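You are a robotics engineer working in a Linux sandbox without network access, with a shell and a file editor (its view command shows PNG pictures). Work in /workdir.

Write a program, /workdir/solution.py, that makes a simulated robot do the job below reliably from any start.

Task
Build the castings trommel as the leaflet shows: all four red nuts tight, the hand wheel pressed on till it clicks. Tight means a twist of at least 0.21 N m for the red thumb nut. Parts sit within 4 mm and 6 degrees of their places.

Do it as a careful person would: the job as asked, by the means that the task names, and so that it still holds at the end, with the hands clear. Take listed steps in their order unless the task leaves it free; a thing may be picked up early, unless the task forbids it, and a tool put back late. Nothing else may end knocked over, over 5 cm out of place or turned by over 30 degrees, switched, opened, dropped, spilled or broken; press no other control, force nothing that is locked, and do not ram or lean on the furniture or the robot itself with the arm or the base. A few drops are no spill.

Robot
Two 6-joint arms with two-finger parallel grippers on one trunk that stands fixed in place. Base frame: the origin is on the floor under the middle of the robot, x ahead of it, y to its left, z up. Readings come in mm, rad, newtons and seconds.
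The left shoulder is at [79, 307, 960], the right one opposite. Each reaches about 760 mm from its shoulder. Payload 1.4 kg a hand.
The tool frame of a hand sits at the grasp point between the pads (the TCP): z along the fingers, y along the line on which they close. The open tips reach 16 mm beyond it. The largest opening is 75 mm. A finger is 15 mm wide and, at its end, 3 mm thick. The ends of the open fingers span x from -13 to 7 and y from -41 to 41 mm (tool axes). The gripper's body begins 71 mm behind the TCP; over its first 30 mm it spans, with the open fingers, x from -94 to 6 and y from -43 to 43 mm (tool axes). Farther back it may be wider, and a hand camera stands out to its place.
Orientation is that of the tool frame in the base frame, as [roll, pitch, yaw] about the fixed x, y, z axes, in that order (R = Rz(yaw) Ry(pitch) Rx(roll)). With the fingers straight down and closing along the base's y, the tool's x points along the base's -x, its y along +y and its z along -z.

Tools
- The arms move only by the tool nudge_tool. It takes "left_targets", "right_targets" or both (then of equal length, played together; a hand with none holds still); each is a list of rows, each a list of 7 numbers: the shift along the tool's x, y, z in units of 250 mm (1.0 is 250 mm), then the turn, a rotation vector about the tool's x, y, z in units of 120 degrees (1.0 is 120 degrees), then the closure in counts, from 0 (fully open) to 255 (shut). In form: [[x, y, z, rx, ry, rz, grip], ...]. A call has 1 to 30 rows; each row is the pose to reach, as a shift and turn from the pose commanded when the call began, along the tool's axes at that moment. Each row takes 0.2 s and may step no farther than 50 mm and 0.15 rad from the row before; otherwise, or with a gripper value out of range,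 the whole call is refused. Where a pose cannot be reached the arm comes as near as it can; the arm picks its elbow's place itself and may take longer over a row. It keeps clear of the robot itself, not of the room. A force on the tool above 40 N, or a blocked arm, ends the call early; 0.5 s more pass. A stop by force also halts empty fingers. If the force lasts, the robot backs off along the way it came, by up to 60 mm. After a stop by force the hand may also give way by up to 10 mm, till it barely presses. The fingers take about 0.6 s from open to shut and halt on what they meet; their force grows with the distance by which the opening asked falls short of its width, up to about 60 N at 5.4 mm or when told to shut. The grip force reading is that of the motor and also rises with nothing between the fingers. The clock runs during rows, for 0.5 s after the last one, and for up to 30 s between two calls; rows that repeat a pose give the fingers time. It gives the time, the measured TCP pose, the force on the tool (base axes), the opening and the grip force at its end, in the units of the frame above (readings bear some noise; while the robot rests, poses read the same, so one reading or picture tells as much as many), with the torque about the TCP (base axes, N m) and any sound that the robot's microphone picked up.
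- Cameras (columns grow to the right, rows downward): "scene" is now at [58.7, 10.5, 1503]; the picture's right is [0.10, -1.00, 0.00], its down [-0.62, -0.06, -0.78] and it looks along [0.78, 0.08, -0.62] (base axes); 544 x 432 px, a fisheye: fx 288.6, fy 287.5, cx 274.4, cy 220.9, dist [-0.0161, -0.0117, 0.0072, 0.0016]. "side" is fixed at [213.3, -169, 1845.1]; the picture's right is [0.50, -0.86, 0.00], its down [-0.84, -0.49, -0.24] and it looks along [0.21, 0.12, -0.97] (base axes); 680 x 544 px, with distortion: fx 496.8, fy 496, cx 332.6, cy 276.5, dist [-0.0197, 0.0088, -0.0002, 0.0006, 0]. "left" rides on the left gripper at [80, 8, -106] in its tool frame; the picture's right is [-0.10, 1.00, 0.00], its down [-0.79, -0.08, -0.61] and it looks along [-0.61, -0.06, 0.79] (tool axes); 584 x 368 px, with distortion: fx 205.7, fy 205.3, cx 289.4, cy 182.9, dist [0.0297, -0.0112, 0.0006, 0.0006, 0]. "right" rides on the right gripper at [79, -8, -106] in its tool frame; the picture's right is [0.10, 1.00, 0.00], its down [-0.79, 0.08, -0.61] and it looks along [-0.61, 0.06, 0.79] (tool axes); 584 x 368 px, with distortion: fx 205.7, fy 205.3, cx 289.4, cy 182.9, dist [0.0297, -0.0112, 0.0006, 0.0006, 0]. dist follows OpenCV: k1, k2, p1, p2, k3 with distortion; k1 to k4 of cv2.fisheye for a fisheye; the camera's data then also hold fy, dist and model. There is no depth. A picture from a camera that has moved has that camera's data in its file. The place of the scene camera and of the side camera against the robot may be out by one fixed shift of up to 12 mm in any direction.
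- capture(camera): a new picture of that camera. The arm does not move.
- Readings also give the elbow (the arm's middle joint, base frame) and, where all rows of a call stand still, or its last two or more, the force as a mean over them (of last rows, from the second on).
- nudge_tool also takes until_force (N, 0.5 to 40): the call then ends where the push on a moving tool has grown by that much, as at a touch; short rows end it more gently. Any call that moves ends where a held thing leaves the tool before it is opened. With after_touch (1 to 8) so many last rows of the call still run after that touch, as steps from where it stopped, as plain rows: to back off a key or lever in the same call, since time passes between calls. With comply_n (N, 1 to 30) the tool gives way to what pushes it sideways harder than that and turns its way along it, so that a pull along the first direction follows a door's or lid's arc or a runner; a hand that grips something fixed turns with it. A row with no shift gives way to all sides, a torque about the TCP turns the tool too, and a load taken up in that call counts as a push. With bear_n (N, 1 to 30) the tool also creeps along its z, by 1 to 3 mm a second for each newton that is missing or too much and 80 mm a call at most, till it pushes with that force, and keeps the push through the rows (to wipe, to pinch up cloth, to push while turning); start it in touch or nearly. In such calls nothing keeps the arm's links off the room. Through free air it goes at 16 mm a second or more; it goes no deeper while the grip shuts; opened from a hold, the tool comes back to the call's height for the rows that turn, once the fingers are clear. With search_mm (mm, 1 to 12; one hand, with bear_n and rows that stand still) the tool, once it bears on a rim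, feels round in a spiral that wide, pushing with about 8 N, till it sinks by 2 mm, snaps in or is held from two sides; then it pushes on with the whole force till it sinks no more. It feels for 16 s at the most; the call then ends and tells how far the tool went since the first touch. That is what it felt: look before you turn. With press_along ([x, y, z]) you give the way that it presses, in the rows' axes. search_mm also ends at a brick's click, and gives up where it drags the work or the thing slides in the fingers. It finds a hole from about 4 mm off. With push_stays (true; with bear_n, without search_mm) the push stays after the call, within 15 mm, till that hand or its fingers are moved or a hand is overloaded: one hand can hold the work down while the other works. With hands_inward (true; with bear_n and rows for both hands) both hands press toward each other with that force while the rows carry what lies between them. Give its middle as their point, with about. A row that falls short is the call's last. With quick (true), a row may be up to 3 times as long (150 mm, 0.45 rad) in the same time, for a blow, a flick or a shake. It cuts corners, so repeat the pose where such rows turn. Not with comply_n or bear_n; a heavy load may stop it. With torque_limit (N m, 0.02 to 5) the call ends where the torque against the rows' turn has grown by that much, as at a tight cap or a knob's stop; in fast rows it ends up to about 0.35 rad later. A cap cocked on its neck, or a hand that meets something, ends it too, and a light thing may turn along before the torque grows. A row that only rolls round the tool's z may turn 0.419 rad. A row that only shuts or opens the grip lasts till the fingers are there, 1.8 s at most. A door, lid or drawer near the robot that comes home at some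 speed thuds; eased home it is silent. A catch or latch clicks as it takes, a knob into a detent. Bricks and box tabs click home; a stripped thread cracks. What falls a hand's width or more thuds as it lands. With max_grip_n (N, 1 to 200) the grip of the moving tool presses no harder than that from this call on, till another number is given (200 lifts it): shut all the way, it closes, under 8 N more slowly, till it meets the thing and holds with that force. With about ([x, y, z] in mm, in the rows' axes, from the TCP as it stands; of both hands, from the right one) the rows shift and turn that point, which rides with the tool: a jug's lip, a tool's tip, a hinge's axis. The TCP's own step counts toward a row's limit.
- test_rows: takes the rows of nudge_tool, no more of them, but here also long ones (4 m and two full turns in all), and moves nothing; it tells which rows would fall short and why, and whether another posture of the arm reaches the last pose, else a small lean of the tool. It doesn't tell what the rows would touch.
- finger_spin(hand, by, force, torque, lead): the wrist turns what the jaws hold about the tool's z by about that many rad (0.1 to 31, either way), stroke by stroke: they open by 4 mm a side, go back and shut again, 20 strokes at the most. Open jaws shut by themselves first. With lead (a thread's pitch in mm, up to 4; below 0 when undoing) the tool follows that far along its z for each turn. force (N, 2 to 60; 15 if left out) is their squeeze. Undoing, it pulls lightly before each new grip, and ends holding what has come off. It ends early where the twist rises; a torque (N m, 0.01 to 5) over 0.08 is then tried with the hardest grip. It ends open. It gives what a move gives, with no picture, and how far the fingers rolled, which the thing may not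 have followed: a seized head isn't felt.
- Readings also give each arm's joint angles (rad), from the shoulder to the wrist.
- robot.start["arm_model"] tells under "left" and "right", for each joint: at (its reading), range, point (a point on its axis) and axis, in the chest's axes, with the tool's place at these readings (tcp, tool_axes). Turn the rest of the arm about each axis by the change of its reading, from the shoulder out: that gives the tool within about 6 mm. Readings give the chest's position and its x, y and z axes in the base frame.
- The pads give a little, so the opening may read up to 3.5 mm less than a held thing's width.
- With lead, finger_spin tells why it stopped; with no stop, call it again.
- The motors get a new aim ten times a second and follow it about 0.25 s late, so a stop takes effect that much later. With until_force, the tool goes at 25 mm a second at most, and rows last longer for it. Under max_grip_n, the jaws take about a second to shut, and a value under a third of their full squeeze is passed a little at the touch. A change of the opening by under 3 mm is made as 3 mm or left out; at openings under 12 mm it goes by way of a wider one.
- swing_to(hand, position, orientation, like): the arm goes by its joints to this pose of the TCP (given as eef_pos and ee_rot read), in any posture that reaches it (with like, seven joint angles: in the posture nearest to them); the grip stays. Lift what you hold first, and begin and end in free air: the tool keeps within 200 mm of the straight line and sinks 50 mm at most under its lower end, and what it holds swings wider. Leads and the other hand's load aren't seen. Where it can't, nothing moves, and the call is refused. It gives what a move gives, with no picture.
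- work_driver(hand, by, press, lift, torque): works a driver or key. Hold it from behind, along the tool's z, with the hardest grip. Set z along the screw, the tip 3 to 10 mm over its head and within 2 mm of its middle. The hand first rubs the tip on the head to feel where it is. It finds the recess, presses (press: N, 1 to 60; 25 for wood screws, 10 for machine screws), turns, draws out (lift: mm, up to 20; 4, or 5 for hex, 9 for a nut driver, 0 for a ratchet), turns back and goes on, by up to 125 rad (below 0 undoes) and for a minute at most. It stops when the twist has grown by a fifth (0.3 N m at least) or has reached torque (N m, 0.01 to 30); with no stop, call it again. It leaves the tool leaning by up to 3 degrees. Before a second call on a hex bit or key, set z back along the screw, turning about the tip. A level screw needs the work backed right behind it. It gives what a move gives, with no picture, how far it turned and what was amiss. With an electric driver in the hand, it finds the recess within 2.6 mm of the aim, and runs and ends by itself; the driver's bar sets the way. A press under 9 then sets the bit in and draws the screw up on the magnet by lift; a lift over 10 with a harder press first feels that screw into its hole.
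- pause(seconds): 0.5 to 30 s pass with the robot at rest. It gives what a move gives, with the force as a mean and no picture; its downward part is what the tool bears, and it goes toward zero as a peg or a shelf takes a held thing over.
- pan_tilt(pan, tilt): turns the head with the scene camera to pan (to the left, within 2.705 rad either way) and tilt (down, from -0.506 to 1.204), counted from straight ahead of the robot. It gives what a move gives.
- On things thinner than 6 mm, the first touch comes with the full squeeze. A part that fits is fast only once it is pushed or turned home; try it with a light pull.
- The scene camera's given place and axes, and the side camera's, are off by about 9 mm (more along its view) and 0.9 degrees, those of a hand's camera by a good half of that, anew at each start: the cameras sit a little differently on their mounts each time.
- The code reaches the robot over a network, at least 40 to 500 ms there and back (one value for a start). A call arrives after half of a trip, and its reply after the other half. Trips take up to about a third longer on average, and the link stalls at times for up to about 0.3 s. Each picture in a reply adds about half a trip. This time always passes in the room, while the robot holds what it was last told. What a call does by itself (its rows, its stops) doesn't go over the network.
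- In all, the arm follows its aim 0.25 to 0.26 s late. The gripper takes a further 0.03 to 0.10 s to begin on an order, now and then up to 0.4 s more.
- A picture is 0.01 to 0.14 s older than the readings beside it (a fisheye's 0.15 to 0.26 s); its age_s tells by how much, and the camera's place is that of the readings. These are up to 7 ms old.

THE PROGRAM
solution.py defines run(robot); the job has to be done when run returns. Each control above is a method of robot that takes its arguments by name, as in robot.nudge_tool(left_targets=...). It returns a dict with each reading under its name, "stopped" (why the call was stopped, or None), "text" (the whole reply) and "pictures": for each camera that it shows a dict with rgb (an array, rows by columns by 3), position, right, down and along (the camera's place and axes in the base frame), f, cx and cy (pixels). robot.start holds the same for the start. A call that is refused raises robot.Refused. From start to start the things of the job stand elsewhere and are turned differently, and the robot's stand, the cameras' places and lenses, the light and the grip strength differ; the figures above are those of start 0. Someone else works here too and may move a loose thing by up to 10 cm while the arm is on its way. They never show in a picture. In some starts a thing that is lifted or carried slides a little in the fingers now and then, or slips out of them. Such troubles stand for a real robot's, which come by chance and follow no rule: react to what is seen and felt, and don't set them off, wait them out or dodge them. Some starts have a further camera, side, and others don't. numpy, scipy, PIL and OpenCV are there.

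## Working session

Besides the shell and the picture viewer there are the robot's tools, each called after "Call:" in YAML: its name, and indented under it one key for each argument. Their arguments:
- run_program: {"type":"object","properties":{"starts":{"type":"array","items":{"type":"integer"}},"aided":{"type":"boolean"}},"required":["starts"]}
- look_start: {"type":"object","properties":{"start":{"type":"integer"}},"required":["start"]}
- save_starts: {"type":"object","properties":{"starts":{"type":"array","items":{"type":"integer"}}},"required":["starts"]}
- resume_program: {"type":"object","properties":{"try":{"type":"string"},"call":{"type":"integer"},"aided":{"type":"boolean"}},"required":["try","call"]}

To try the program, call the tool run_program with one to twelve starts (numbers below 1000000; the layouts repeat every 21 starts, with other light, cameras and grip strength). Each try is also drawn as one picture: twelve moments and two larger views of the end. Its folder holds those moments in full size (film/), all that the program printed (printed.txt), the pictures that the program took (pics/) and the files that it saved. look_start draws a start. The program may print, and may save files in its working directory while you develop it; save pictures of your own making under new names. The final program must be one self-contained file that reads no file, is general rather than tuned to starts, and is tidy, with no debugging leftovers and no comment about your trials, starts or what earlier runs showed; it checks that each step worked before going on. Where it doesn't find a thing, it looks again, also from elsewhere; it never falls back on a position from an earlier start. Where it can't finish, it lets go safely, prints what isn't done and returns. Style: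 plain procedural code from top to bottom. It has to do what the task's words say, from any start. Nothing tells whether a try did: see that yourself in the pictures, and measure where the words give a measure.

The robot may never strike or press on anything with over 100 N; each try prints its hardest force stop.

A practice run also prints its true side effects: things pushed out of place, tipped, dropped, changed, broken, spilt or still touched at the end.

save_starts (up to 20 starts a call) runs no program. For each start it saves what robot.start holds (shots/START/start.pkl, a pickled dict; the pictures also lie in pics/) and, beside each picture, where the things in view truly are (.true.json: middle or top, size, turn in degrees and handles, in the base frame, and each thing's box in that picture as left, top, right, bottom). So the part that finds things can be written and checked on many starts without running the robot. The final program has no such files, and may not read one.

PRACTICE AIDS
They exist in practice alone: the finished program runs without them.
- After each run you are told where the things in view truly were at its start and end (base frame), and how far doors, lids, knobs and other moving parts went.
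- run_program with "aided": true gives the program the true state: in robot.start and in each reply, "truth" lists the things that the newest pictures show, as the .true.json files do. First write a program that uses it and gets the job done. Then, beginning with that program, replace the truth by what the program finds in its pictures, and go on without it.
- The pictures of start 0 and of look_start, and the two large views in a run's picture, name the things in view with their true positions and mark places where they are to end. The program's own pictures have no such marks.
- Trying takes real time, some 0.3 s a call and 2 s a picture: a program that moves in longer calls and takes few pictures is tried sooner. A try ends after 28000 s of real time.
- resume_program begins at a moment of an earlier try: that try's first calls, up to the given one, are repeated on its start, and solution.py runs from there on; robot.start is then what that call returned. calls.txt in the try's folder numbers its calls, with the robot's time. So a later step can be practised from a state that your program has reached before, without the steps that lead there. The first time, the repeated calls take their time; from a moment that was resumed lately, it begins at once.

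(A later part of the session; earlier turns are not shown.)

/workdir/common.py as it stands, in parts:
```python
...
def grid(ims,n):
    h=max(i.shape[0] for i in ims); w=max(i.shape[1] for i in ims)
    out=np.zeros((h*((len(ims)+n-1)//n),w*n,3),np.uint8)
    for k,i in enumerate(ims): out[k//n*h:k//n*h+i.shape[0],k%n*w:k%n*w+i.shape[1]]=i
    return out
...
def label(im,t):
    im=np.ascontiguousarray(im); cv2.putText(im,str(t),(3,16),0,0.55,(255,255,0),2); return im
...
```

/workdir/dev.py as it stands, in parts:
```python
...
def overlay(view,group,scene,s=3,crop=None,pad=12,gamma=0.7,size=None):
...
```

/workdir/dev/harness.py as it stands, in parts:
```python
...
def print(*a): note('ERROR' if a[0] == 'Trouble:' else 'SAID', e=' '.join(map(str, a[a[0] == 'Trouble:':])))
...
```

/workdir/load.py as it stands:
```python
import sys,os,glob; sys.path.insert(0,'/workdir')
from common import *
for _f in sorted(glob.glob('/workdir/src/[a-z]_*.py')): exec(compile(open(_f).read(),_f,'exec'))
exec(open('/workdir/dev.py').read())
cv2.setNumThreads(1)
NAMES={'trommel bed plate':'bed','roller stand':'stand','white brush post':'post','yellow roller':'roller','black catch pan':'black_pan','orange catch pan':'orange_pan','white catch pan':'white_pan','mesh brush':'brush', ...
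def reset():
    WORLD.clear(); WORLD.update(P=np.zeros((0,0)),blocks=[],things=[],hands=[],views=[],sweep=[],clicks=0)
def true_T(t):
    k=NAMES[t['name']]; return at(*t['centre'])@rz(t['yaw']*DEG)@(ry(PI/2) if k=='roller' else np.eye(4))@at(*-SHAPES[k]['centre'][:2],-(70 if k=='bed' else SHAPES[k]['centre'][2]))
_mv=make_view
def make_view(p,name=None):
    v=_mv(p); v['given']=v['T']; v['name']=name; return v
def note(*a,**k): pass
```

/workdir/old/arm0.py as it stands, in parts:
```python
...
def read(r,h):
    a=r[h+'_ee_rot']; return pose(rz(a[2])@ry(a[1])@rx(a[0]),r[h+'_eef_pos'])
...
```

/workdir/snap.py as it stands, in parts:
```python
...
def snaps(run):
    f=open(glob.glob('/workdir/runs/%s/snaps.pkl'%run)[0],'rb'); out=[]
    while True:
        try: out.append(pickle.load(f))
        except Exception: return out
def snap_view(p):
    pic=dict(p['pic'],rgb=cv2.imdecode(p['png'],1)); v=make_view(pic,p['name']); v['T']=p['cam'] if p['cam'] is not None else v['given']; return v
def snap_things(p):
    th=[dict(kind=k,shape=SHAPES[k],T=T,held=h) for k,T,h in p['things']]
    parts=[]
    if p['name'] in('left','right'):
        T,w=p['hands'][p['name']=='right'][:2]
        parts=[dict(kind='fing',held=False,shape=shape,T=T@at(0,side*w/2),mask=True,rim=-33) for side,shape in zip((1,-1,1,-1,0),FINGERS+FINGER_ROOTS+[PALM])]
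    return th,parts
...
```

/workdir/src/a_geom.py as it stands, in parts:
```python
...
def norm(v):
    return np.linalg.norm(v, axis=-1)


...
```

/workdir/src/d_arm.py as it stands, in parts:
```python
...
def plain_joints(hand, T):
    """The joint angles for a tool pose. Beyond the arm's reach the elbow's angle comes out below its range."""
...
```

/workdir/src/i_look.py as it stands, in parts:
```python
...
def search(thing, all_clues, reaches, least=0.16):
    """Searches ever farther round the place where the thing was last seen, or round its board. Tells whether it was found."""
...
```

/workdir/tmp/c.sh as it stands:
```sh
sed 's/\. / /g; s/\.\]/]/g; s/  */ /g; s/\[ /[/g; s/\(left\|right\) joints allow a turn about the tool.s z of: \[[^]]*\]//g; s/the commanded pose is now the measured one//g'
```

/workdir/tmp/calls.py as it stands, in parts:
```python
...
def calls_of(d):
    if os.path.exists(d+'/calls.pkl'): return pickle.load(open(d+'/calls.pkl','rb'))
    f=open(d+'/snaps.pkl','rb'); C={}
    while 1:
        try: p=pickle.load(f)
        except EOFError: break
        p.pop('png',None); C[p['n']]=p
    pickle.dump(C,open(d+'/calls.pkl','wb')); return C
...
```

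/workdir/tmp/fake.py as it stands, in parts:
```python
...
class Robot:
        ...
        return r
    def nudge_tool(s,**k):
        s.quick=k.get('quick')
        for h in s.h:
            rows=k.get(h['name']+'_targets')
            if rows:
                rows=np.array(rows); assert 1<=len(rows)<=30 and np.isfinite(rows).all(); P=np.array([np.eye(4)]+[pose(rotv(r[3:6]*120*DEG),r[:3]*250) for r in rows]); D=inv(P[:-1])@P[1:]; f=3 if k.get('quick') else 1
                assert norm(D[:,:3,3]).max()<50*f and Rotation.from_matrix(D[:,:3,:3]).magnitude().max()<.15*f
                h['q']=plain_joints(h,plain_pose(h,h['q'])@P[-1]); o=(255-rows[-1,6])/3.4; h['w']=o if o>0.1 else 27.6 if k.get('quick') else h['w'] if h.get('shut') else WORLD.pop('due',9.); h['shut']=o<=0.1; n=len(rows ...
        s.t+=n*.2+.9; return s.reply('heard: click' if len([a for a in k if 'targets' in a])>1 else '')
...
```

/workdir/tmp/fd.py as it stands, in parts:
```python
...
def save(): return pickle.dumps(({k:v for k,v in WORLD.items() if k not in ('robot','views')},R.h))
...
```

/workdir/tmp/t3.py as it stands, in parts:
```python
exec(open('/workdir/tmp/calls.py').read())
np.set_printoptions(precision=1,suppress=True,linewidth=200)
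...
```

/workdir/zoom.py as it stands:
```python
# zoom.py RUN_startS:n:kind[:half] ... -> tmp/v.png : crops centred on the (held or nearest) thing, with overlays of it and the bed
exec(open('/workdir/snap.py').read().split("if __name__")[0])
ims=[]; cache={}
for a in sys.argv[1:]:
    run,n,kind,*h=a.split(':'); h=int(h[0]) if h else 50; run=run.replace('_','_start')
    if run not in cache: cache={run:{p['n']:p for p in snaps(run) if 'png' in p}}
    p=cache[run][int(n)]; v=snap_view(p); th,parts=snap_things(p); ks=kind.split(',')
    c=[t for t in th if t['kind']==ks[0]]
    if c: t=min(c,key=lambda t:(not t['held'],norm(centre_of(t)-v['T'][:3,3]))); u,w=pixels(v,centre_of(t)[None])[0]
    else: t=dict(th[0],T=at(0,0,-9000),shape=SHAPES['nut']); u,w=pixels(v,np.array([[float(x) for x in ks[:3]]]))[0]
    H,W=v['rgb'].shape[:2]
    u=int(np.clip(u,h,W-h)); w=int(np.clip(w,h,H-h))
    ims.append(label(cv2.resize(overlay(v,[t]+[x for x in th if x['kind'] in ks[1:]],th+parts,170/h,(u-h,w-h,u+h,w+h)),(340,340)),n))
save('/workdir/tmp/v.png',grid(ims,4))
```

```bash
cd /workdir && export OMP_NUM_THREADS=1 OPENBLAS_NUM_THREADS=1 && cat snap.py && cat src/c_see.py && sed -n '/^def measure/,/^def [a-z_]*(/p' src/e_know.py
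```

```text
# usage: python3 snap.py RUN n1 n2 ... [--k kind,kind] [--s scale] [--full] [--raw]
exec(open('/workdir/load.py').read())
def snaps(run):
    f=open(glob.glob('/workdir/runs/%s/snaps.pkl'%run)[0],'rb'); out=[]
    while True:
        try: out.append(pickle.load(f))
        except Exception: return out
def snap_view(p):
    pic=dict(p['pic'],rgb=cv2.imdecode(p['png'],1)); v=make_view(pic,p['name']); v['T']=p['cam'] if p['cam'] is not None else v['given']; return v
def snap_things(p):
    th=[dict(kind=k,shape=SHAPES[k],T=T,held=h) for k,T,h in p['things']]
    parts=[]
    if p['name'] in('left','right'):
        T,w=p['hands'][p['name']=='right'][:2]
        parts=[dict(kind='fing',held=False,shape=shape,T=T@at(0,side*w/2),mask=True,rim=-33) for side,shape in zip((1,-1,1,-1,0),FINGERS+FINGER_ROOTS+[PALM])]
    return th,parts
if __name__=='__main__':
    import argparse
    a=argparse.ArgumentParser(); a.add_argument('run'); a.add_argument('n',type=int,nargs='+'); a.add_argument('--k',default=''); a.add_argument('--s',type=float,default=2); a.add_argument('--crop',default='142,40,442,300'); a.add_argument('--full',action='store_true'); a.add_argument('--raw',action='store_true'); a.add_argument('--cols',type=int,default=2); a.add_argument('--o',default='tmp/v.png')
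    a=a.parse_args(); S={p['n']:p for p in snaps(a.run) if 'png' in p}; ims=[]
    for n in a.n:
        p=S[n]; v=snap_view(p); th,parts=snap_things(p)
        g=[t for t in th+parts[:2] if (t['kind'] in a.k.split(',') if a.k else t['kind'] not in('table','leaflet'))]
        crop=(0,0,*v['rgb'].shape[1::-1]) if a.full else tuple(map(int,a.crop.split(',')))
        if a.raw or not g: g=[dict(th[0],T=at(0,0,-9000),shape=SHAPES['nut'])]
        ims.append(label(overlay(v,g,th+parts,a.s,crop),n))
    save(a.o,grid(ims,a.cols))

# ---------------------------------------------------------------- matching models to a picture

def make_view(picture):
    rgb = picture['rgb'].astype(np.float32)
    U, _, Vt = np.linalg.svd(np.array([picture['right'], picture['down'], picture['along']]).T)
    return dict(rgb=cv2.GaussianBlur(rgb, (0, 0), 0.55), T=pose(U @ Vt, picture['position']), slopes={},
                focal=np.array([picture['f'], picture.get('fy', picture['f'])]), middle=np.array([picture['cx'], picture['cy']]),
                dist=np.array(picture.get('dist', np.zeros(5)), float), fisheye=picture.get('model') == 'fisheye')


def pixels(view, points):
    q, k = (np.asarray(points) - view['T'][:3, 3]) @ view['T'][:3, :3], view['dist']
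    if view['fisheye']:
        r = norm(q[..., :2]) + 1e-9
        t = np.arctan2(r, q[..., 2])
        xy = q[..., :2] * (t * (1 + t ** 2 * (k[0] + t ** 2 * (k[1] + t ** 2 * (k[2] + t ** 2 * k[3])))) / r)[..., None]
    else:
        a, b = np.moveaxis(q[..., :2] / np.maximum(q[..., 2:], 0.1), -1, 0)
        r2 = np.minimum(a * a + b * b, 3.5)
        s = 1 + r2 * (k[0] + r2 * (k[1] + r2 * k[4])) + np.clip(2 * k[2] * b + 2 * k[3] * a, -0.1, 0.1)
        xy = np.stack([a * s + k[3] * r2, b * s + k[2] * r2], -1)
    return xy * view['focal'] + view['middle']


def in_picture(view, uv, border=4):
    return ((uv > border) & (uv < np.array(view['rgb'].shape[1::-1]) - 1 - border)).all(-1)


def sample(image, uv):
    uv = uv.astype(np.float32)
    return cv2.remap(image, uv[..., 0], uv[..., 1], cv2.INTER_LINEAR, borderMode=cv2.BORDER_REPLICATE)


def tones(rgb):
    """Log brightness, log red over green and log green over blue: a colour cast only shifts these."""
    return np.log(rgb + 10) @ np.array([[1 / 3, 1, 0], [1 / 3, -1, 1], [1 / 3, 0, -1]], np.float32)


def outline(view, thing, scene, most=400):
    """The thing's edge points that show in the view, their normals there and the step in colour due at each."""
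    shape, T, eye = thing['shape'], thing['T'], view['T'][:3, 3]
    to_eye = apply(inv(T), eye) - shape['points']
    front1, front2 = (to_eye * shape['n1']).sum(1) > 0, (to_eye * shape['n2']).sum(1) > 0
    index = np.flatnonzero(shape['sharp'] | (front1 != front2))
    index = index[in_picture(view, pixels(view, apply(T, shape['points'][index])))]
    index = np.sort(np.random.default_rng(0).permutation(index)[:2 * most])
    points, along = apply(T, shape['points'][index]), shape['along'][index] @ T[:3, :3].T
    distance, rays = norm(points - eye), unit(points - eye)
    across = np.cross(rays, along)
    length = norm(across)
    shown = (cast(scene, eye, rays)[0] > distance - 0.8) & (length > 0.2)
    index, points, along, distance, rays, across = (a[shown] for a in (index, points, along, distance, rays, unit(across)))
    uv = pixels(view, points)
    tangent = pixels(view, points + 0.1 * along) - uv
    normal = unit(tangent)[:, ::-1] * [1, -1]
    normal *= np.sign((normal * (pixels(view, points + 0.1 * across) - uv)).sum(1))[:, None]
    side = 1.3 * across / view['focal'][0]
    _, owner, paint = cast(scene, eye, np.r_[rays + side, rays - side])
    step = paint[:len(uv)] - paint[len(uv):]
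    step[:, 0] = np.sign(step[:, 0]) * np.clip(np.abs(step[:, 0]) - 0.55, 0, 0.6) * (norm(step[:, 1:]) < 0.6)
    step[norm(step) < 0.17] = 0
    masked = np.array([bool(t.get('mask')) and t is not thing for t in scene] + [False])[owner].reshape(2, -1).any(0)
    if thing.get('rim'):
        masked |= ~step.any(1) | (shape['points'][index, 2] < thing['rim'])
    weight = np.clip(10 * norm(tangent), 0.1, 1) * np.where(step.any(1), 1, 0.6)
    found = dict(index=index, points=points, uv=uv, normal=normal, step=step, weight=weight)
    return {key: value[~masked] for key, value in found.items()}


def edge_worth(seen, step):
    """From 0 to 1, how well a step in tones that is seen matches the step that is due."""
    size = np.sqrt(seen[..., 0] ** 2 + 1.5 * (seen[..., 1] ** 2 + seen[..., 2] ** 2))
    due = (step * step).sum(-1)
    match = np.clip(2.2 * (seen * step).sum(-1) / (due + 1e-6), 0, 1)
    return size ** 2 / (size ** 2 + 0.07 ** 2) * np.where(due > 0, 0.15 + 0.85 * match, 0.8)


def shifts(view, points, centre):
    """How each point moves in the picture with a small twist of its thing."""
    slope = np.stack([pixels(view, points + 0.05 * e) - pixels(view, points - 0.05 * e) for e in np.eye(3)], -1) * 10
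    return np.concatenate([slope, np.cross((points - centre)[:, None], slope)], -1)


def coarse_worth(view, uv, normal, step, blur):
    if blur not in view['slopes']:
        image = cv2.GaussianBlur(tones(view['rgb']), (0, 0), blur)
        view['slopes'][blur] = [cv2.Sobel(image, -1, a, 1 - a) * (blur + 0.5) / 4 for a in (1, 0)]
    du, dv = (sample(image, uv) for image in view['slopes'][blur])
    normal = normal.astype(np.float32)
    return edge_worth(du * normal[..., :1] + dv * normal[..., 1:], 1.4 * step.astype(np.float32))


def guesses(view, edge, centre, C, count):
    """Likely twists within the covariance C, by trying many and narrowing in on the best few."""
    rng = np.random.default_rng(0)
    some = rng.choice(len(edge['uv']), min(len(edge['uv']), 160), replace=False, p=edge['weight'] / edge['weight'].sum())
    points, normal, step = edge['points'][some], edge['normal'][some], edge['step'][some]
    J, root = shifts(view, points, centre), np.linalg.cholesky(C + 1e-12 * np.eye(6))
    moves = J.reshape(-1, 6) @ root / np.sqrt(len(some))
    gain, axes = np.linalg.eigh(moves.T @ moves)
    reach = np.sqrt(gain.sum())
    if reach < 2.0:
        return [np.zeros(6)]
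    tries = rng.normal(size=(int(np.clip(120 * reach, 300, 2000)), 6)) * 1.2
    for blur in (4.0, 2.5, 1.5, 1.0)[0 if reach > 14 else 1 if reach > 6 else 2:]:
        d = tries @ root.T
        moved = (points - centre) @ Rotation.from_rotvec(d[:, 3:]).as_matrix().transpose(0, 2, 1) + (centre + d[:, :3])[:, None]
        score = coarse_worth(view, pixels(view, moved), normal, step, blur).mean(1) - 0.003 * (tries ** 2).sum(1)
        best = []
        for _ in range(count + 3):
            best.append(tries[score.argmax()])
            score[((tries - best[-1]) @ axes) ** 2 @ gain < (1.5 * blur) ** 2] -= 1
        around = rng.normal(size=(70, 1, 6)) / np.sqrt(2 + gain / (0.5 * blur) ** 2) @ axes.T
        tries = np.r_[best, (around + best).reshape(-1, 6)]
    return list(np.array(best[:count]) @ root.T)


def edge_offsets(view, edge, reach):
    """Along each normal: the places of the picture's edges, and their worth."""
    s = np.arange(-reach - 1, reach + 1.1, 0.5)
    line = edge['uv'][:, None] + s[:, None] * edge['normal'][:, None]
    beside = edge['normal'][:, None, ::-1] * [1, -1]
    rgb = sum(sample(view['rgb'], line + k * beside) for k in (-1, 0, 1)) / 3
    tone, plain = tones(rgb), (rgb / 16) ** 1.6
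    worth = edge_worth(tone[:, 6:] - tone[:, :-6], edge['step'][:, None])
    size = norm(plain[:, 3:-1] - plain[:, 1:-3])
    before, here, after = size[:, :-2], size[:, 1:-1], size[:, 2:]
    peak = (here >= before) & (here > after)
    return s[3:-3] + np.clip(0.25 * (after - before) / (2 * here - before - after + 1e-6), -0.3, 0.3), worth * peak


def settle(view, group, scene, centre, C, d, most):
    """Moves the group from the twist d onto the nearest edges."""
    prior = np.linalg.inv(C + 1e-12 * np.eye(6))
    rest = [t for t in scene if not any(t is g for g in group)]
    for widths in ((2.2, 1.7, 1.3, 1.0), (1.1, 0.8, 0.6, 0.6, 0.6)):
        M = twist(d, centre)
        moved = [dict(t, T=M @ t['T']) for t in group]
        edge = joined([outline(view, t, rest + moved, most) for t in moved])
        if len(edge['uv']) < 8:
            return dict(d=d, centre=centre, info=np.zeros((6, 6)), pull=np.zeros(6), score=0.0, count=0.0, edge=None)
        J = (shifts(view, edge['points'], centre + d[:3]) * edge['normal'][..., None]).sum(1)
        places, worth = edge_offsets(view, edge, 3 * widths[0] // 1 + 1)
        d0 = d
        for width in widths:
            miss = places - (J @ (d - d0))[:, None]
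            w = worth * np.exp(-0.5 * (miss / width) ** 2)
            total = w.sum(1)
            miss = (w * miss).sum(1) / (total + 1e-9)
            weight = edge['weight'] * total / (total + 0.25) * np.minimum(1, 120 / edge['weight'].sum()) / max(width, 0.8) ** 2
            info = J.T @ (J * weight[:, None])
            pull = J.T @ (weight * miss) + info @ d
            d = np.linalg.solve(info + prior, pull)
    edge.update(miss=miss, fit=w.max(1), used=weight, J=J)
    return dict(d=d, centre=centre, info=info, pull=pull, edge=edge, count=edge['weight'].sum(),
                score=edge['fit'] @ edge['weight'] / (edge['weight'].sum() + 3))


def joined(edges):
    return dict({key: np.concatenate([e[key] for e in edges]) for key in edges[0]},
                member=np.concatenate([np.full(len(e['uv']), k) for k, e in enumerate(edges)]))


def match(view, group, scene, centre, C, count=3, most=400):
    """The twist about the centre, within the covariance C, that lays a rigid group of things best on the picture."""
    edge = joined([outline(view, t, scene, most) for t in group])
    starts = guesses(view, edge, centre, C, count) if len(edge['uv']) >= 8 else [np.zeros(6)]
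    fits = [settle(view, group, scene, centre, C, d, most) for d in starts]
    return max(fits, key=lambda f: f['score'] - 0.002 * f['d'] @ np.linalg.solve(C + 1e-12 * np.eye(6), f['d']))

def measure(view, group, least=0.4, loose=np.zeros((6, 6)), rough=1.0):
    """Matches a rigid group of things to the view and, if they fit well enough, learns from it. Returns the fit."""
    camera, centre = view['camera'], centre_of(group[0])
    view['T'] = camera['T']
    H = sway(group[0], centre) - sway(camera, centre)
    sight, size = centre - camera['T'][:3, 3], group[0]['shape']['radius']
    blur = rough * (0.15 + 0.2 * norm(sight) / view['focal'][0])
    floor = block_diag(np.eye(3) + np.outer(sight, sight) * (0.6 / size) ** 2, np.eye(3) / size ** 2) * blur ** 2
    fit = match(view, group, scene_of(camera), centre, 1.5 * H @ WORLD['P'] @ H.T + floor + loose, most=max(400 // len(group), 120))
    fit['good'] = fit['score'] > least
    if fit['good']:
        if loose.any():
            loosen(group[0], loose)
        learn(H, fit['info'], fit['pull'], floor)
        view['T'] = camera['T']
    return fit
```

```bash
cd /workdir && export OMP_NUM_THREADS=1 OPENBLAS_NUM_THREADS=1 && cat > tmp/t10.py <<'EOF'
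exec(open('/workdir/snap.py').read().split("if __name__")[0])
ims=[]
for run,n,m,kind in (('017_start1129',658,656,'hopper'),('017_start1119',415,None,'orange_pan'),('017_start1130',233,None,'nut'),('017_start1122',40,None,'nut')):
    S={p['n']:p for p in snaps(run) if 'png' in p}; p=S[n]; v=snap_view(p); th,parts=snap_things(p)
    m=m or max(k for k in S if k<n); old=[t for t in snap_things(S[m])[0] if t['kind']==kind]
    ims.append(label(overlay(v,old,[t for t in th if t['kind']!=kind]+old+parts,1.3,(0,0,584,368)),n))
save('tmp/v.png',grid(ims,2))
EOF
python3 tmp/t10.py
```

```text
(no output)
```

View /workdir/tmp/v.png

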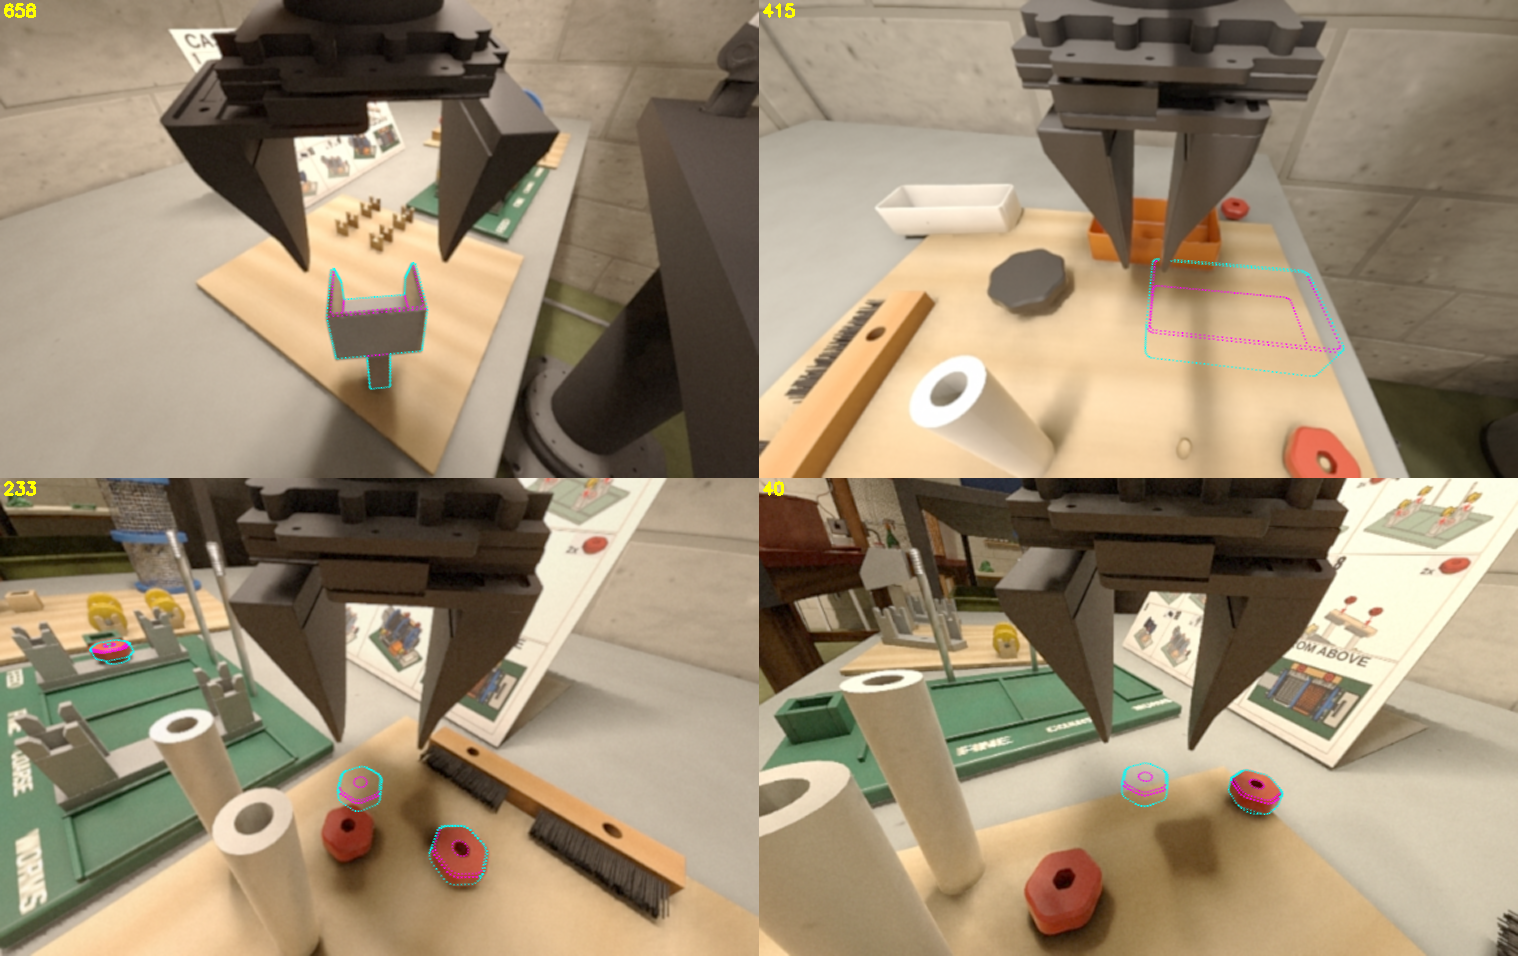

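```bash
cd /workdir && export OMP_NUM_THREADS=1 OPENBLAS_NUM_THREADS=1 && diff old/c10/j_act.py src/j_act.py; grep -ac "stand does not sit" runs/01[0-7]_start*/log.txt | grep -v ":0"; ls -d runs/01[0-7]_* | wc -l; cat > tmp/st.py <<'EOF'
import sys,glob,re
for f in sorted(sum([glob.glob('/workdir/runs/%s_start*/log.txt'%r) for r in sys.argv[1:]],[])):
    L=open(f,errors='ignore').read().split('\n'); cur=None
    for l in L:
        if 'plan stand' in l: cur=[f.split('/')[-2].replace('_start',' '),l.split()[0],re.search(r'hand=(\w)',l)[1]+re.search(r'k=(\d+)',l)[1]]
        elif cur and (' down ' in l or 'shaken' in l): cur.append(re.sub(r'\s+',' ',l[l.index('['):]).replace('[ ','['))
        elif cur and 'misfit stand' in l:
            t=float(l.split('turn=')[1]); print(*cur,'T%.1f'%t,'BAD'*(t>4)); cur=None
EOF
python3 tmp/st.py 017 016 | grep " l[0-9]"
```

```text
5a6,7
> # A roller is between its cheeks well before its axle, this high over its place, meets their slots.
> AXLE_ENTRY = 11.5
85c87,89
<             options.append((fit['score'] - 0.07 * (slide > 1) - 0.15 * min(norm(logr(T @ inv(thing['T']))), 0.5), T))
---
>             nearer = np.ptp(norm(np.array([pivot, T @ inv(thing['T']) @ pivot])[:, :3, 3] - view['T'][:3, 3]))
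>             unlikely = 0.07 * (slide > 1) + 0.15 * min(norm(logr(T @ inv(thing['T']))), 0.5) + 0.02 * max(nearer - 2.5, 0)
>             options.append((fit['score'] - unlikely, T))
155c159,184
<         measure(view, [thing], 0.3, in_fingers(thing, hand, 1.0, 1.5))
---
>         near, far = in_fingers(thing, hand, 1.0, 1.5), spread(5, 5, 4, 3, 3, 3)
>         scores = [match(view, [thing], scene_of(helper['camera']), centre_of(thing), doubt(thing, helper['camera']) + C)['score'] for C in (near, far)]
>         note('look on', s=np.array(scores) * 100)
>         measure(view, [thing], 0.3, far if scores[1] > scores[0] + 0.15 else near)
> 
> 
> def is_in(thing, goal, height):
>     offset = offset_of(thing, goal)
>     return offset[2] < height and norm(offset[:2]) < (4 if thing['kind'] in PANS else 8)
> 
> 
> def seat(thing, goal):
>     """Lowers the held thing the rest of the way, and shakes it down where it sticks. Tells whether it could be lowered."""
>     hand, axis = thing['hand'], axis_of(goal)
>     if other_hand(hand)['opening'] != SHUT:
>         park(other_hand(hand))
>     glide(hand, tool_at(thing, goal, 0), 7, -2 * axis)
>     note('down', off=offset_of(thing, goal))
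>     if thing['kind'] in ('nut', 'hopper') and not is_in(thing, goal, 0.4 * goal['entry']):
>         return False
>     for force in (3, 4, 7):
>         height = offset_of(thing, goal)[2]
>         if height > 0.3 + 0.4 * force:
>             rub(hand, tool_at(thing, goal, min(height / 2, 3)), axis, 2 + force, force / 2, force, 3 * DEG, 18)
>             note('shaken', off=offset_of(thing, goal))
>     return True
160,161c189,190
<     hand, axis, entry = thing['hand'], axis_of(goal), goal['entry']
<     hidden, inside = thing['kind'] in ('post', 'hopper'), max(entry - 4, 2.5)
---
>     hand, kind, axis, entry = thing['hand'], thing['kind'], axis_of(goal), goal['entry']
>     hidden, lowest = kind in ('nut', 'post', 'hopper'), (AXLE_ENTRY if kind == 'roller' else entry) - 1.5
171c200
<         if not approach(hand, shifted(tool_at(thing, goal, entry - 1.5), aside), 11 * axis, stride=5, force=-2.5 * axis):
---
>         if not approach(hand, shifted(tool_at(thing, goal, lowest), aside), (entry + 9.5 - lowest) * axis, stride=5, force=-2.5 * axis):
174c203,204
<         height = offset_of(thing, goal)[2]
---
>         # A pan droops in the fingers and can be let go safely, so it is trusted more with each attempt.
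>         height, inside = offset_of(thing, goal)[2], max(lowest - 2.5, 2.5) + attempt * (kind in PANS)
177c207
<             rub(hand, tool_at(thing, goal, height), axis, 4.5 * size, 2 * size, 2.5)
---
>             rub(hand, tool_at(thing, goal, height), axis, 4.5 * size, 2 * size, 2.5, 3 * DEG * (kind in PANS))
179,180c209
<         offset = offset_of(thing, goal)
<         if offset[2] < inside and norm(offset[:2]) < (4 if thing['kind'] in PANS else 8):
---
>         if is_in(thing, goal, inside) and seat(thing, goal) and is_in(thing, goal, inside):
182,194c211
<     raise RuntimeError('the ' + thing['kind'] + ' does not go in')
< 
< 
< def seat(thing, goal):
<     """Lowers the held thing the rest of the way, and shakes it down where it sticks."""
<     hand, axis = thing['hand'], axis_of(goal)
<     glide(hand, tool_at(thing, goal, 0), 7, -2 * axis)
<     note('down', off=offset_of(thing, goal))
<     for force in (3, 4, 7):
<         height = offset_of(thing, goal)[2]
<         if height > 0.3 + 0.4 * force:
<             rub(hand, tool_at(thing, goal, min(height / 2, 3)), axis, 2 + force, force / 2, force, 3 * DEG, 18)
<             note('shaken', off=offset_of(thing, goal))
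---
>     raise RuntimeError('the ' + kind + ' does not go in')
235a253,255
>     if thing['kind'] == 'brush':
>         # Its bristles blur the measure. The rods guide it, and the height of its nuts is checked later.
>         shift, turn = shift / 2, turn / 2
249,250d268
<     park(other_hand(hand))
<     seat(thing, goal)
runs/015_start1077/log.txt:1
runs/017_start1114/log.txt:1
runs/017_start1115/log.txt:1
runs/017_start1119/log.txt:1
runs/017_start1130/log.txt:1
91
016 1092 74 l5 [-1.2 -1.3 6. ] [-1.5 -0.9 1. ] T0.3 
016 1092 91 l6 [-0.5 -0. 0.9] T0.4 
016 1095 72 l5 [-1.4 -0.6 1.3] T0.2 
016 1095 88 l5 [0. 0.2 1. ] T0.3 
016 1096 74 l46 [-0.5 1.1 1.7] [-0.7 1.3 1.2] T0.1 
016 1096 91 l5 [-1.1 0.7 0.8] T0.3 
016 1099 117 l5 [-2.8 -1. 0.6] T0.2 
016 1099 133 l27 [-1.8 0. 0.2] T0.4 
016 1100 136 l5 [-0.7 -1.3 0.5] T0.5 
016 1100 152 l5 [-0.9 0. 1. ] T0.4 
016 1102 123 l5 [-0.3 -2. 3.2] [-0.9 -0.9 3.2] [-0. -1.1 3.1] [-0.3 -0.8 2.8] T0.1 
016 1102 155 l5 [-1.5 -0.9 5. ] [-1. 1.4 1.8] T0.3 
016 1103 69 l23 [-1.7 -0.1 4.4] [-2.2 0.7 0. ] T0.2 
016 1103 86 l71 [-1.9 -0.2 4.1] [-1.1 -0.7 -0.4] T0.1 
016 1105 90 l5 [-0.6 -0.9 0.7] T0.2 
016 1105 106 l28 [-1.7 1.4 4.3] [-0.3 0.9 1.6] T0.4 
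016 1107 136 l5 [-0.6 -0.1 1.6] [-1. 0.9 0.8] T0.3 
016 1107 154 l25 [0.3 0.4 -0.2] T0.5 
016 1110 108 l5 [-2. -0.3 0.6] T0.4 
016 1110 124 l5 [-2.3 -0.9 4.5] [-0.7 -0.9 0.4] T0.3 
016 1111 86 l47 [-1.7 1.2 0.8] T0.2 
016 1111 102 l5 [-2. -1.4 4.8] [-0.3 1. 3.2] [-0.9 -0.3 1.7] T0.2 
016 1112 76 l5 [-1.1 -1.5 1.4] T0.1 
016 1112 92 l6 [-1.4 0. 1.6] [-0.1 -1.3 2.2] [-1.2 -0.6 1.9] T0.2 
017 1114 86 l5 [-2. -0.1 0.5] T0.2 
017 1114 102 l5 [-0.3 -1.6 1.1] T6.5 BAD
017 1114 125 l5 [-2.1 1. 1.2] T0.2 
017 1115 73 l5 [-1.8 0.1 0.5] T0.3 
017 1115 89 l5 [-1.5 -0.7 3.8] [-0.4 -1.2 -0.3] T9.4 BAD
017 1115 114 l5 [-1.5 0.7 4. ] [-0.6 -1. 0.4] T0.2 
017 1116 72 l5 [-2. 0.7 4.6] [-0.8 -1.8 0.5] T0.1 
017 1116 90 l5 [-2.2 -0.8 4.2] [-1. -1.5 0.6] T0.3 
017 1118 71 l5 [-0.7 -1.4 1.5] T0.3 
017 1118 87 l26 [-2. -0. 0.5] T0.1 
017 1119 99 l5 [-0.5 -1.6 1. ] T0.2 
017 1119 115 l5 [-2.5 0.7 5.3] [-0. -1.7 0.1] T6.5 BAD
017 1122 122 l5 [-0.5 0.3 4.9] [-0.5 -2. 0.7] T0.2 
017 1122 140 l5 [-0.8 -1.4 4.4] [-0.8 -0.3 1.7] T0.2 
017 1125 24 l5 [-2.3 0.5 4.8] [-0.4 -1.7 1. ] T0.3 
017 1125 41 l47 [-2.1 0. 4.7] [-1.4 1.4 0.6] T0.2 
017 1127 91 l5 [-2.5 -0.2 0.6] T0.3 
017 1127 107 l74 [-2.1 0.6 -0.2] T0.2 
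017 1128 116 l5 [-0.6 -1.6 1.1] T0.1 
017 1128 132 l5 [1.3 -1. 0.1] T0.2 
017 1129 100 l5 [-1.8 -1.5 2.2] [-2.1 -0.3 2.2] [-1.1 -0.8 2.5] T0.3 
017 1129 118 l27 [-2.4 1.6 4.1] [-0.2 1.1 0.6] T0.1 
017 1130 85 l23 [-0.6 -0.4 5.2] [-0.8 0.4 -0.4] T0.1 
017 1130 102 l5 [-0.7 -0.1 0.6] T9.5 BAD
017 1130 128 l5 [-1.1 -1.1 5.6] [-0. -0.8 1.2] T0.3 
017 1149 116 l5 [-3.5 -0.8 4.6] [-0.9 -1.1 0.2] T0.6 
017 1149 133 l6 [-2.1 0.6 4.1] [-1.5 0.1 0.9] T0.5 
```

```bash
cd /workdir && export OMP_NUM_THREADS=1 OPENBLAS_NUM_THREADS=1 && cat tmp/fa.py; python3 tmp/fa.py 017_start1115 99 105 | sh tmp/c.sh;  python3 tmp/fa.py 017_start1130 112 117 | sh tmp/c.sh; python3 tmp/fa.py 017_start1114 112 117 | sh tmp/c.sh; python3 zoom.py 017_1115:99:stand,bed:80 017_1115:105:stand:80 017_1130:112:stand,bed:80 017_1130:117:stand:80
```

```text
# aim vs measured: fa.py RUN_startS a b [hand]
exec(open('/workdir/load.py').read())
np.set_printoptions(precision=0,suppress=True,linewidth=200)
f=open(f'/workdir/runs/{sys.argv[1]}/snaps.pkl','rb'); a,b=int(sys.argv[2]),int(sys.argv[3]); t0=0
while 1:
    try: p=pickle.load(f)
    except EOFError: break
    if p['n']>b: break
    if 'call' not in p: continue
    r=p['r']
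    if a<=p['n']:
        for i,n in enumerate(('left','right')):
            if n+'_targets' in p['k']:
                h=dict(shoulder=np.array([60,300-600*i,960.]),side=1-2*i); rows=p['k'][n+'_targets']
                T=pose(Rotation.from_euler('xyz',r[n+'_ee_rot']).as_matrix(),r[n+'_eef_pos']); d=twist_of(p['aim'][i]@inv(T),T[:3,3])/[1,1,1,DEG,DEG,DEG]
                print(p['n'],n[0],len(rows),'%.1fs'%(r['t']-t0),'pos',T[:3,3],'aim-',d,'q',p['q'][i]/DEG,'F',np.array(r[n+'_force']),'w',r[n+'_width'],(r['stopped'] or '')[:60],*[l for l in r['text'].split('\n') if len(sys.argv)>4 and not l.startswith(('left_','right_','chest','t:','head'))])
    t0=r['t']
100 l 13 3.9s pos [418 -31 802] aim- [-8 4 -7 1 1 -0] q [-44 47 79 37 -13 -41] F [-7 8 0] w 28.9 
101 l 4 1.4s pos [419 -32 787] aim- [-8 5 -17 0 1 -0] q [-44 49 79 34 -13 -41] F [1 -1 6] w 28.9 
102 l 20 4.6s pos [419 -33 783] aim- [-8 7 -13 1 1 -0] q [-44 49 80 33 -13 -41] F [-3 3 3] w 28.9 
103 l 5 1.8s pos [422 -34 791] aim- [-3 2 -8 -0 0 0] q [-44 49 78 35 -12 -41] F [-3 2 1] w 44.1 
104 l 6 1.8s pos [419 -37 841] aim- [-5 -1 1 -0 -0 0] q [-44 45 74 44 -12 -41] F [-6 8 -2] w 44.1 
113 l 13 3.9s pos [392 -24 798] aim- [-6 4 -8 1 -0 0] q [-45 47 80 42 -13 -45] F [1 -2 0] w 28.8 
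114 l 4 1.4s pos [393 -24 778] aim- [-8 4 -13 1 -0 0] q [-45 49 81 38 -13 -45] F [-0 0 4] w 28.8 
115 l 5 1.9s pos [396 -25 785] aim- [-2 1 -8 0 -1 -0] q [-45 49 79 41 -13 -45] F [-3 2 0] w 43.9 
116 l 6 1.8s pos [394 -26 836] aim- [-5 -2 1 -0 -2 0] q [-45 46 73 51 -12 -45] F [0 -1 -3] w 43.9 
113 l 13 4.2s pos [410 8 795] aim- [-7 3 -7 1 1 0] q [-41 45 84 38 -12 -40] F [-1 1 0] w 28.9 
114 l 4 1.6s pos [410 7 776] aim- [-6 5 -14 1 1 0] q [-41 47 85 34 -12 -40] F [2 -2 2] w 28.9 
115 l 5 1.7s pos [414 4 781] aim- [-4 2 -6 0 0 -0] q [-41 47 84 36 -12 -40] F [-2 1 0] w 43.9 
116 l 6 1.9s pos [410 1 831] aim- [-2 0 1 -0 -0 0] q [-41 42 80 44 -12 -41] F [1 -0 -2] w 43.9 
```

View /workdir/tmp/v.png

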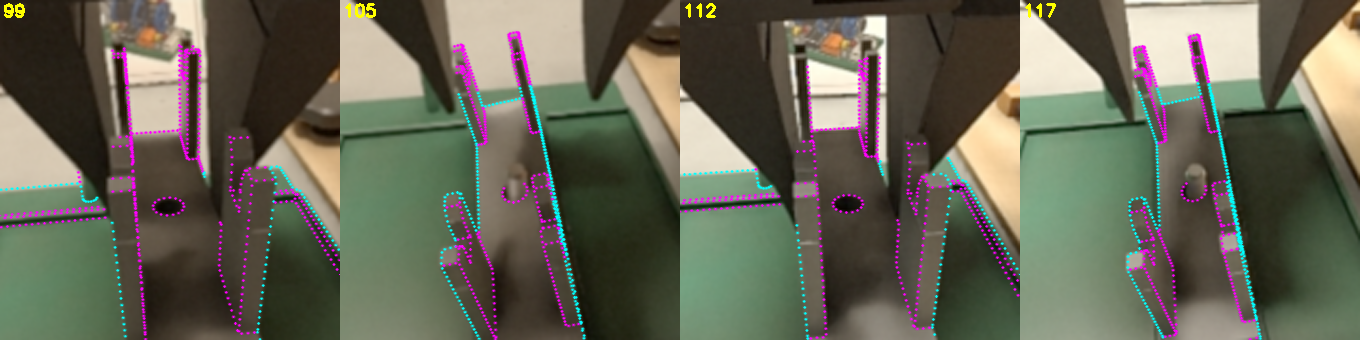

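```bash
cd /workdir && export OMP_NUM_THREADS=1 OPENBLAS_NUM_THREADS=1 && cat > tmp/ou.py <<'EOF'
# hand motion during the ease-and-open call
exec(open('/workdir/tmp/calls.py').read())
np.set_printoptions(precision=1,suppress=True,linewidth=200)
R={}; Q=[]
for d in sorted(sum([glob.glob('/workdir/runs/%s_start*'%r) for r in sys.argv[1:]],[])):
    C=calls_of(d); L=open(d+'/log.txt',errors='ignore').read()
    plans=[(int(a),k) for a,k in re.findall(r'^ *(\d+) +\d+ plan (\w+)',L,re.M)]; prev=None
    for n in sorted(C):
        p=C[n]
        if p.get('call')!='nudge_tool': continue
        for i,nm in enumerate(('left','right')):
            rows=p['k'].get(nm+'_targets')
            if rows and len(rows)>=5 and rows[0][6]==255 and rows[-1][6]<255 and rows[-4][6]==255 and plans and plans[0][0]<n:
                kind=[k for a,k in plans if a<n][-1]; h=dict(shoulder=np.array([60,300-600*i,960.]),side=1-2*i)
                R.setdefault(kind[-5:],[]).append(np.r_[np.subtract(p['r'][nm+'_eef_pos'],prev['r'][nm+'_eef_pos']),(p['aim'][i]-prev['aim'][i])[:3,3]])
                Q.append(np.r_[plain_joints(h,p['aim'][i])-plain_joints(h,prev['aim'][i]),p['q'][i]-prev['q'][i]]*1000)
        prev=p
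for k,v in R.items():
    v=np.array(v); print(k,len(v),'dz',np.percentile(v[:,2],[5,50,90,100]),'lat',np.percentile(norm(v[:,:2]),[50,90,100]),'aim dz',np.percentile(v[:,5],[5,50,90]))
Q=np.array(Q)
for j in range(6):
    a,b=Q[:,j],Q[:,6+j]; print(j,[ '%d..%d:%d %.1f±%.1f'%(l,h,m.sum(),b[m].mean(),b[m].std()) for l,h in zip([-99,-20,-12,-6,0,6,12,20],[-20,-12,-6,0,6,12,20,99]) for m in [(a>=l)&(a<h)] if m.sum()>3])
EOF
python3 tmp/ou.py 017
```

```text
stand 43 dz [-1.4  3.4  5.8  8. ] lat [2.1 3.5 4.8] aim dz [-0.9 10.7 14.7]
nut 57 dz [-0.5  1.1  2.7  6. ] lat [1.3 3.  6.4] aim dz [-1.   9.5 13.5]
rokes 48 dz [-0.3  1.   2.2  3.8] lat [1.1 2.4 3.4] aim dz [-0.8 -0.2  0.4]
oller 48 dz [0.9 2.2 3.9 5.9] lat [1.2 2.4 2.7] aim dz [ 8.8 13.7 17.4]
k_pan 13 dz [1.2 4.2 7.  7.5] lat [2.2 3.4 4.3] aim dz [ 3.9  7.2 14.6]
e_pan 24 dz [0.2 2.8 3.8 6.1] lat [1.9 2.7 3.1] aim dz [ 3.7  5.4 12.8]
post 24 dz [0.6 1.8 3.9 4.3] lat [1.2 1.9 2.1] aim dz [16.  20.7 23.5]
brush 13 dz [0.8 2.9 7.4 7.6] lat [1.5 2.7 3.6] aim dz [ 9.5 18.9 51.3]
drum 14 dz [-0.4  1.8  4.   4.1] lat [1.4 2.1 3.1] aim dz [ 0.5  4.2 11.4]
opper 13 dz [1.5 3.3 4.2 5.6] lat [1.7 2.6 3.3] aim dz [ 6.5 10.1 12.7]
wheel 22 dz [-0.6  0.6  1.6  3.7] lat [1.1 1.9 2.2] aim dz [-1.4  0.2  1.3]
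0 ['-12..-6:22 -4.3±1.6', '-6..0:141 -1.0±1.9', '0..6:122 1.5±2.1', '6..12:31 4.0±2.5']
1 ['-99..-20:52 -2.2±2.8', '-20..-12:62 -0.2±2.6', '-12..-6:40 0.9±4.4', '-6..0:45 1.8±3.5', '0..6:64 2.8±3.3', '6..12:33 6.4±3.8', '12..20:13 9.4±5.0', '20..99:10 10.9±8.9']
2 ['-99..-20:195 -18.2±11.1', '-20..-12:49 -10.7±9.0', '-12..-6:14 -7.5±6.8', '-6..0:29 -4.4±5.7', '0..6:17 3.4±5.5', '6..12:7 9.4±5.6', '12..20:6 14.3±4.8']
3 ['-99..-20:17 -3.4±17.3', '-20..-12:10 -4.1±12.6', '-12..-6:19 0.0±8.7', '-6..0:25 5.5±10.1', '0..6:38 7.3±7.1', '6..12:46 11.7±6.0', '12..20:57 14.7±9.3', '20..99:105 23.1±10.0']
4 ['-99..-20:8 -7.4±6.0', '-20..-12:16 -5.0±4.3', '-12..-6:50 -1.6±3.3', '-6..0:104 -0.8±2.2', '0..6:81 1.4±3.4', '6..12:20 3.0±3.7', '12..20:22 7.4±4.4', '20..99:17 5.0±7.7']
5 ['-20..-12:15 -7.5±3.0', '-12..-6:38 -3.6±3.4', '-6..0:140 -0.5±2.2', '0..6:83 1.0±2.6', '6..12:30 1.5±2.6', '12..20:7 6.7±4.7']
```

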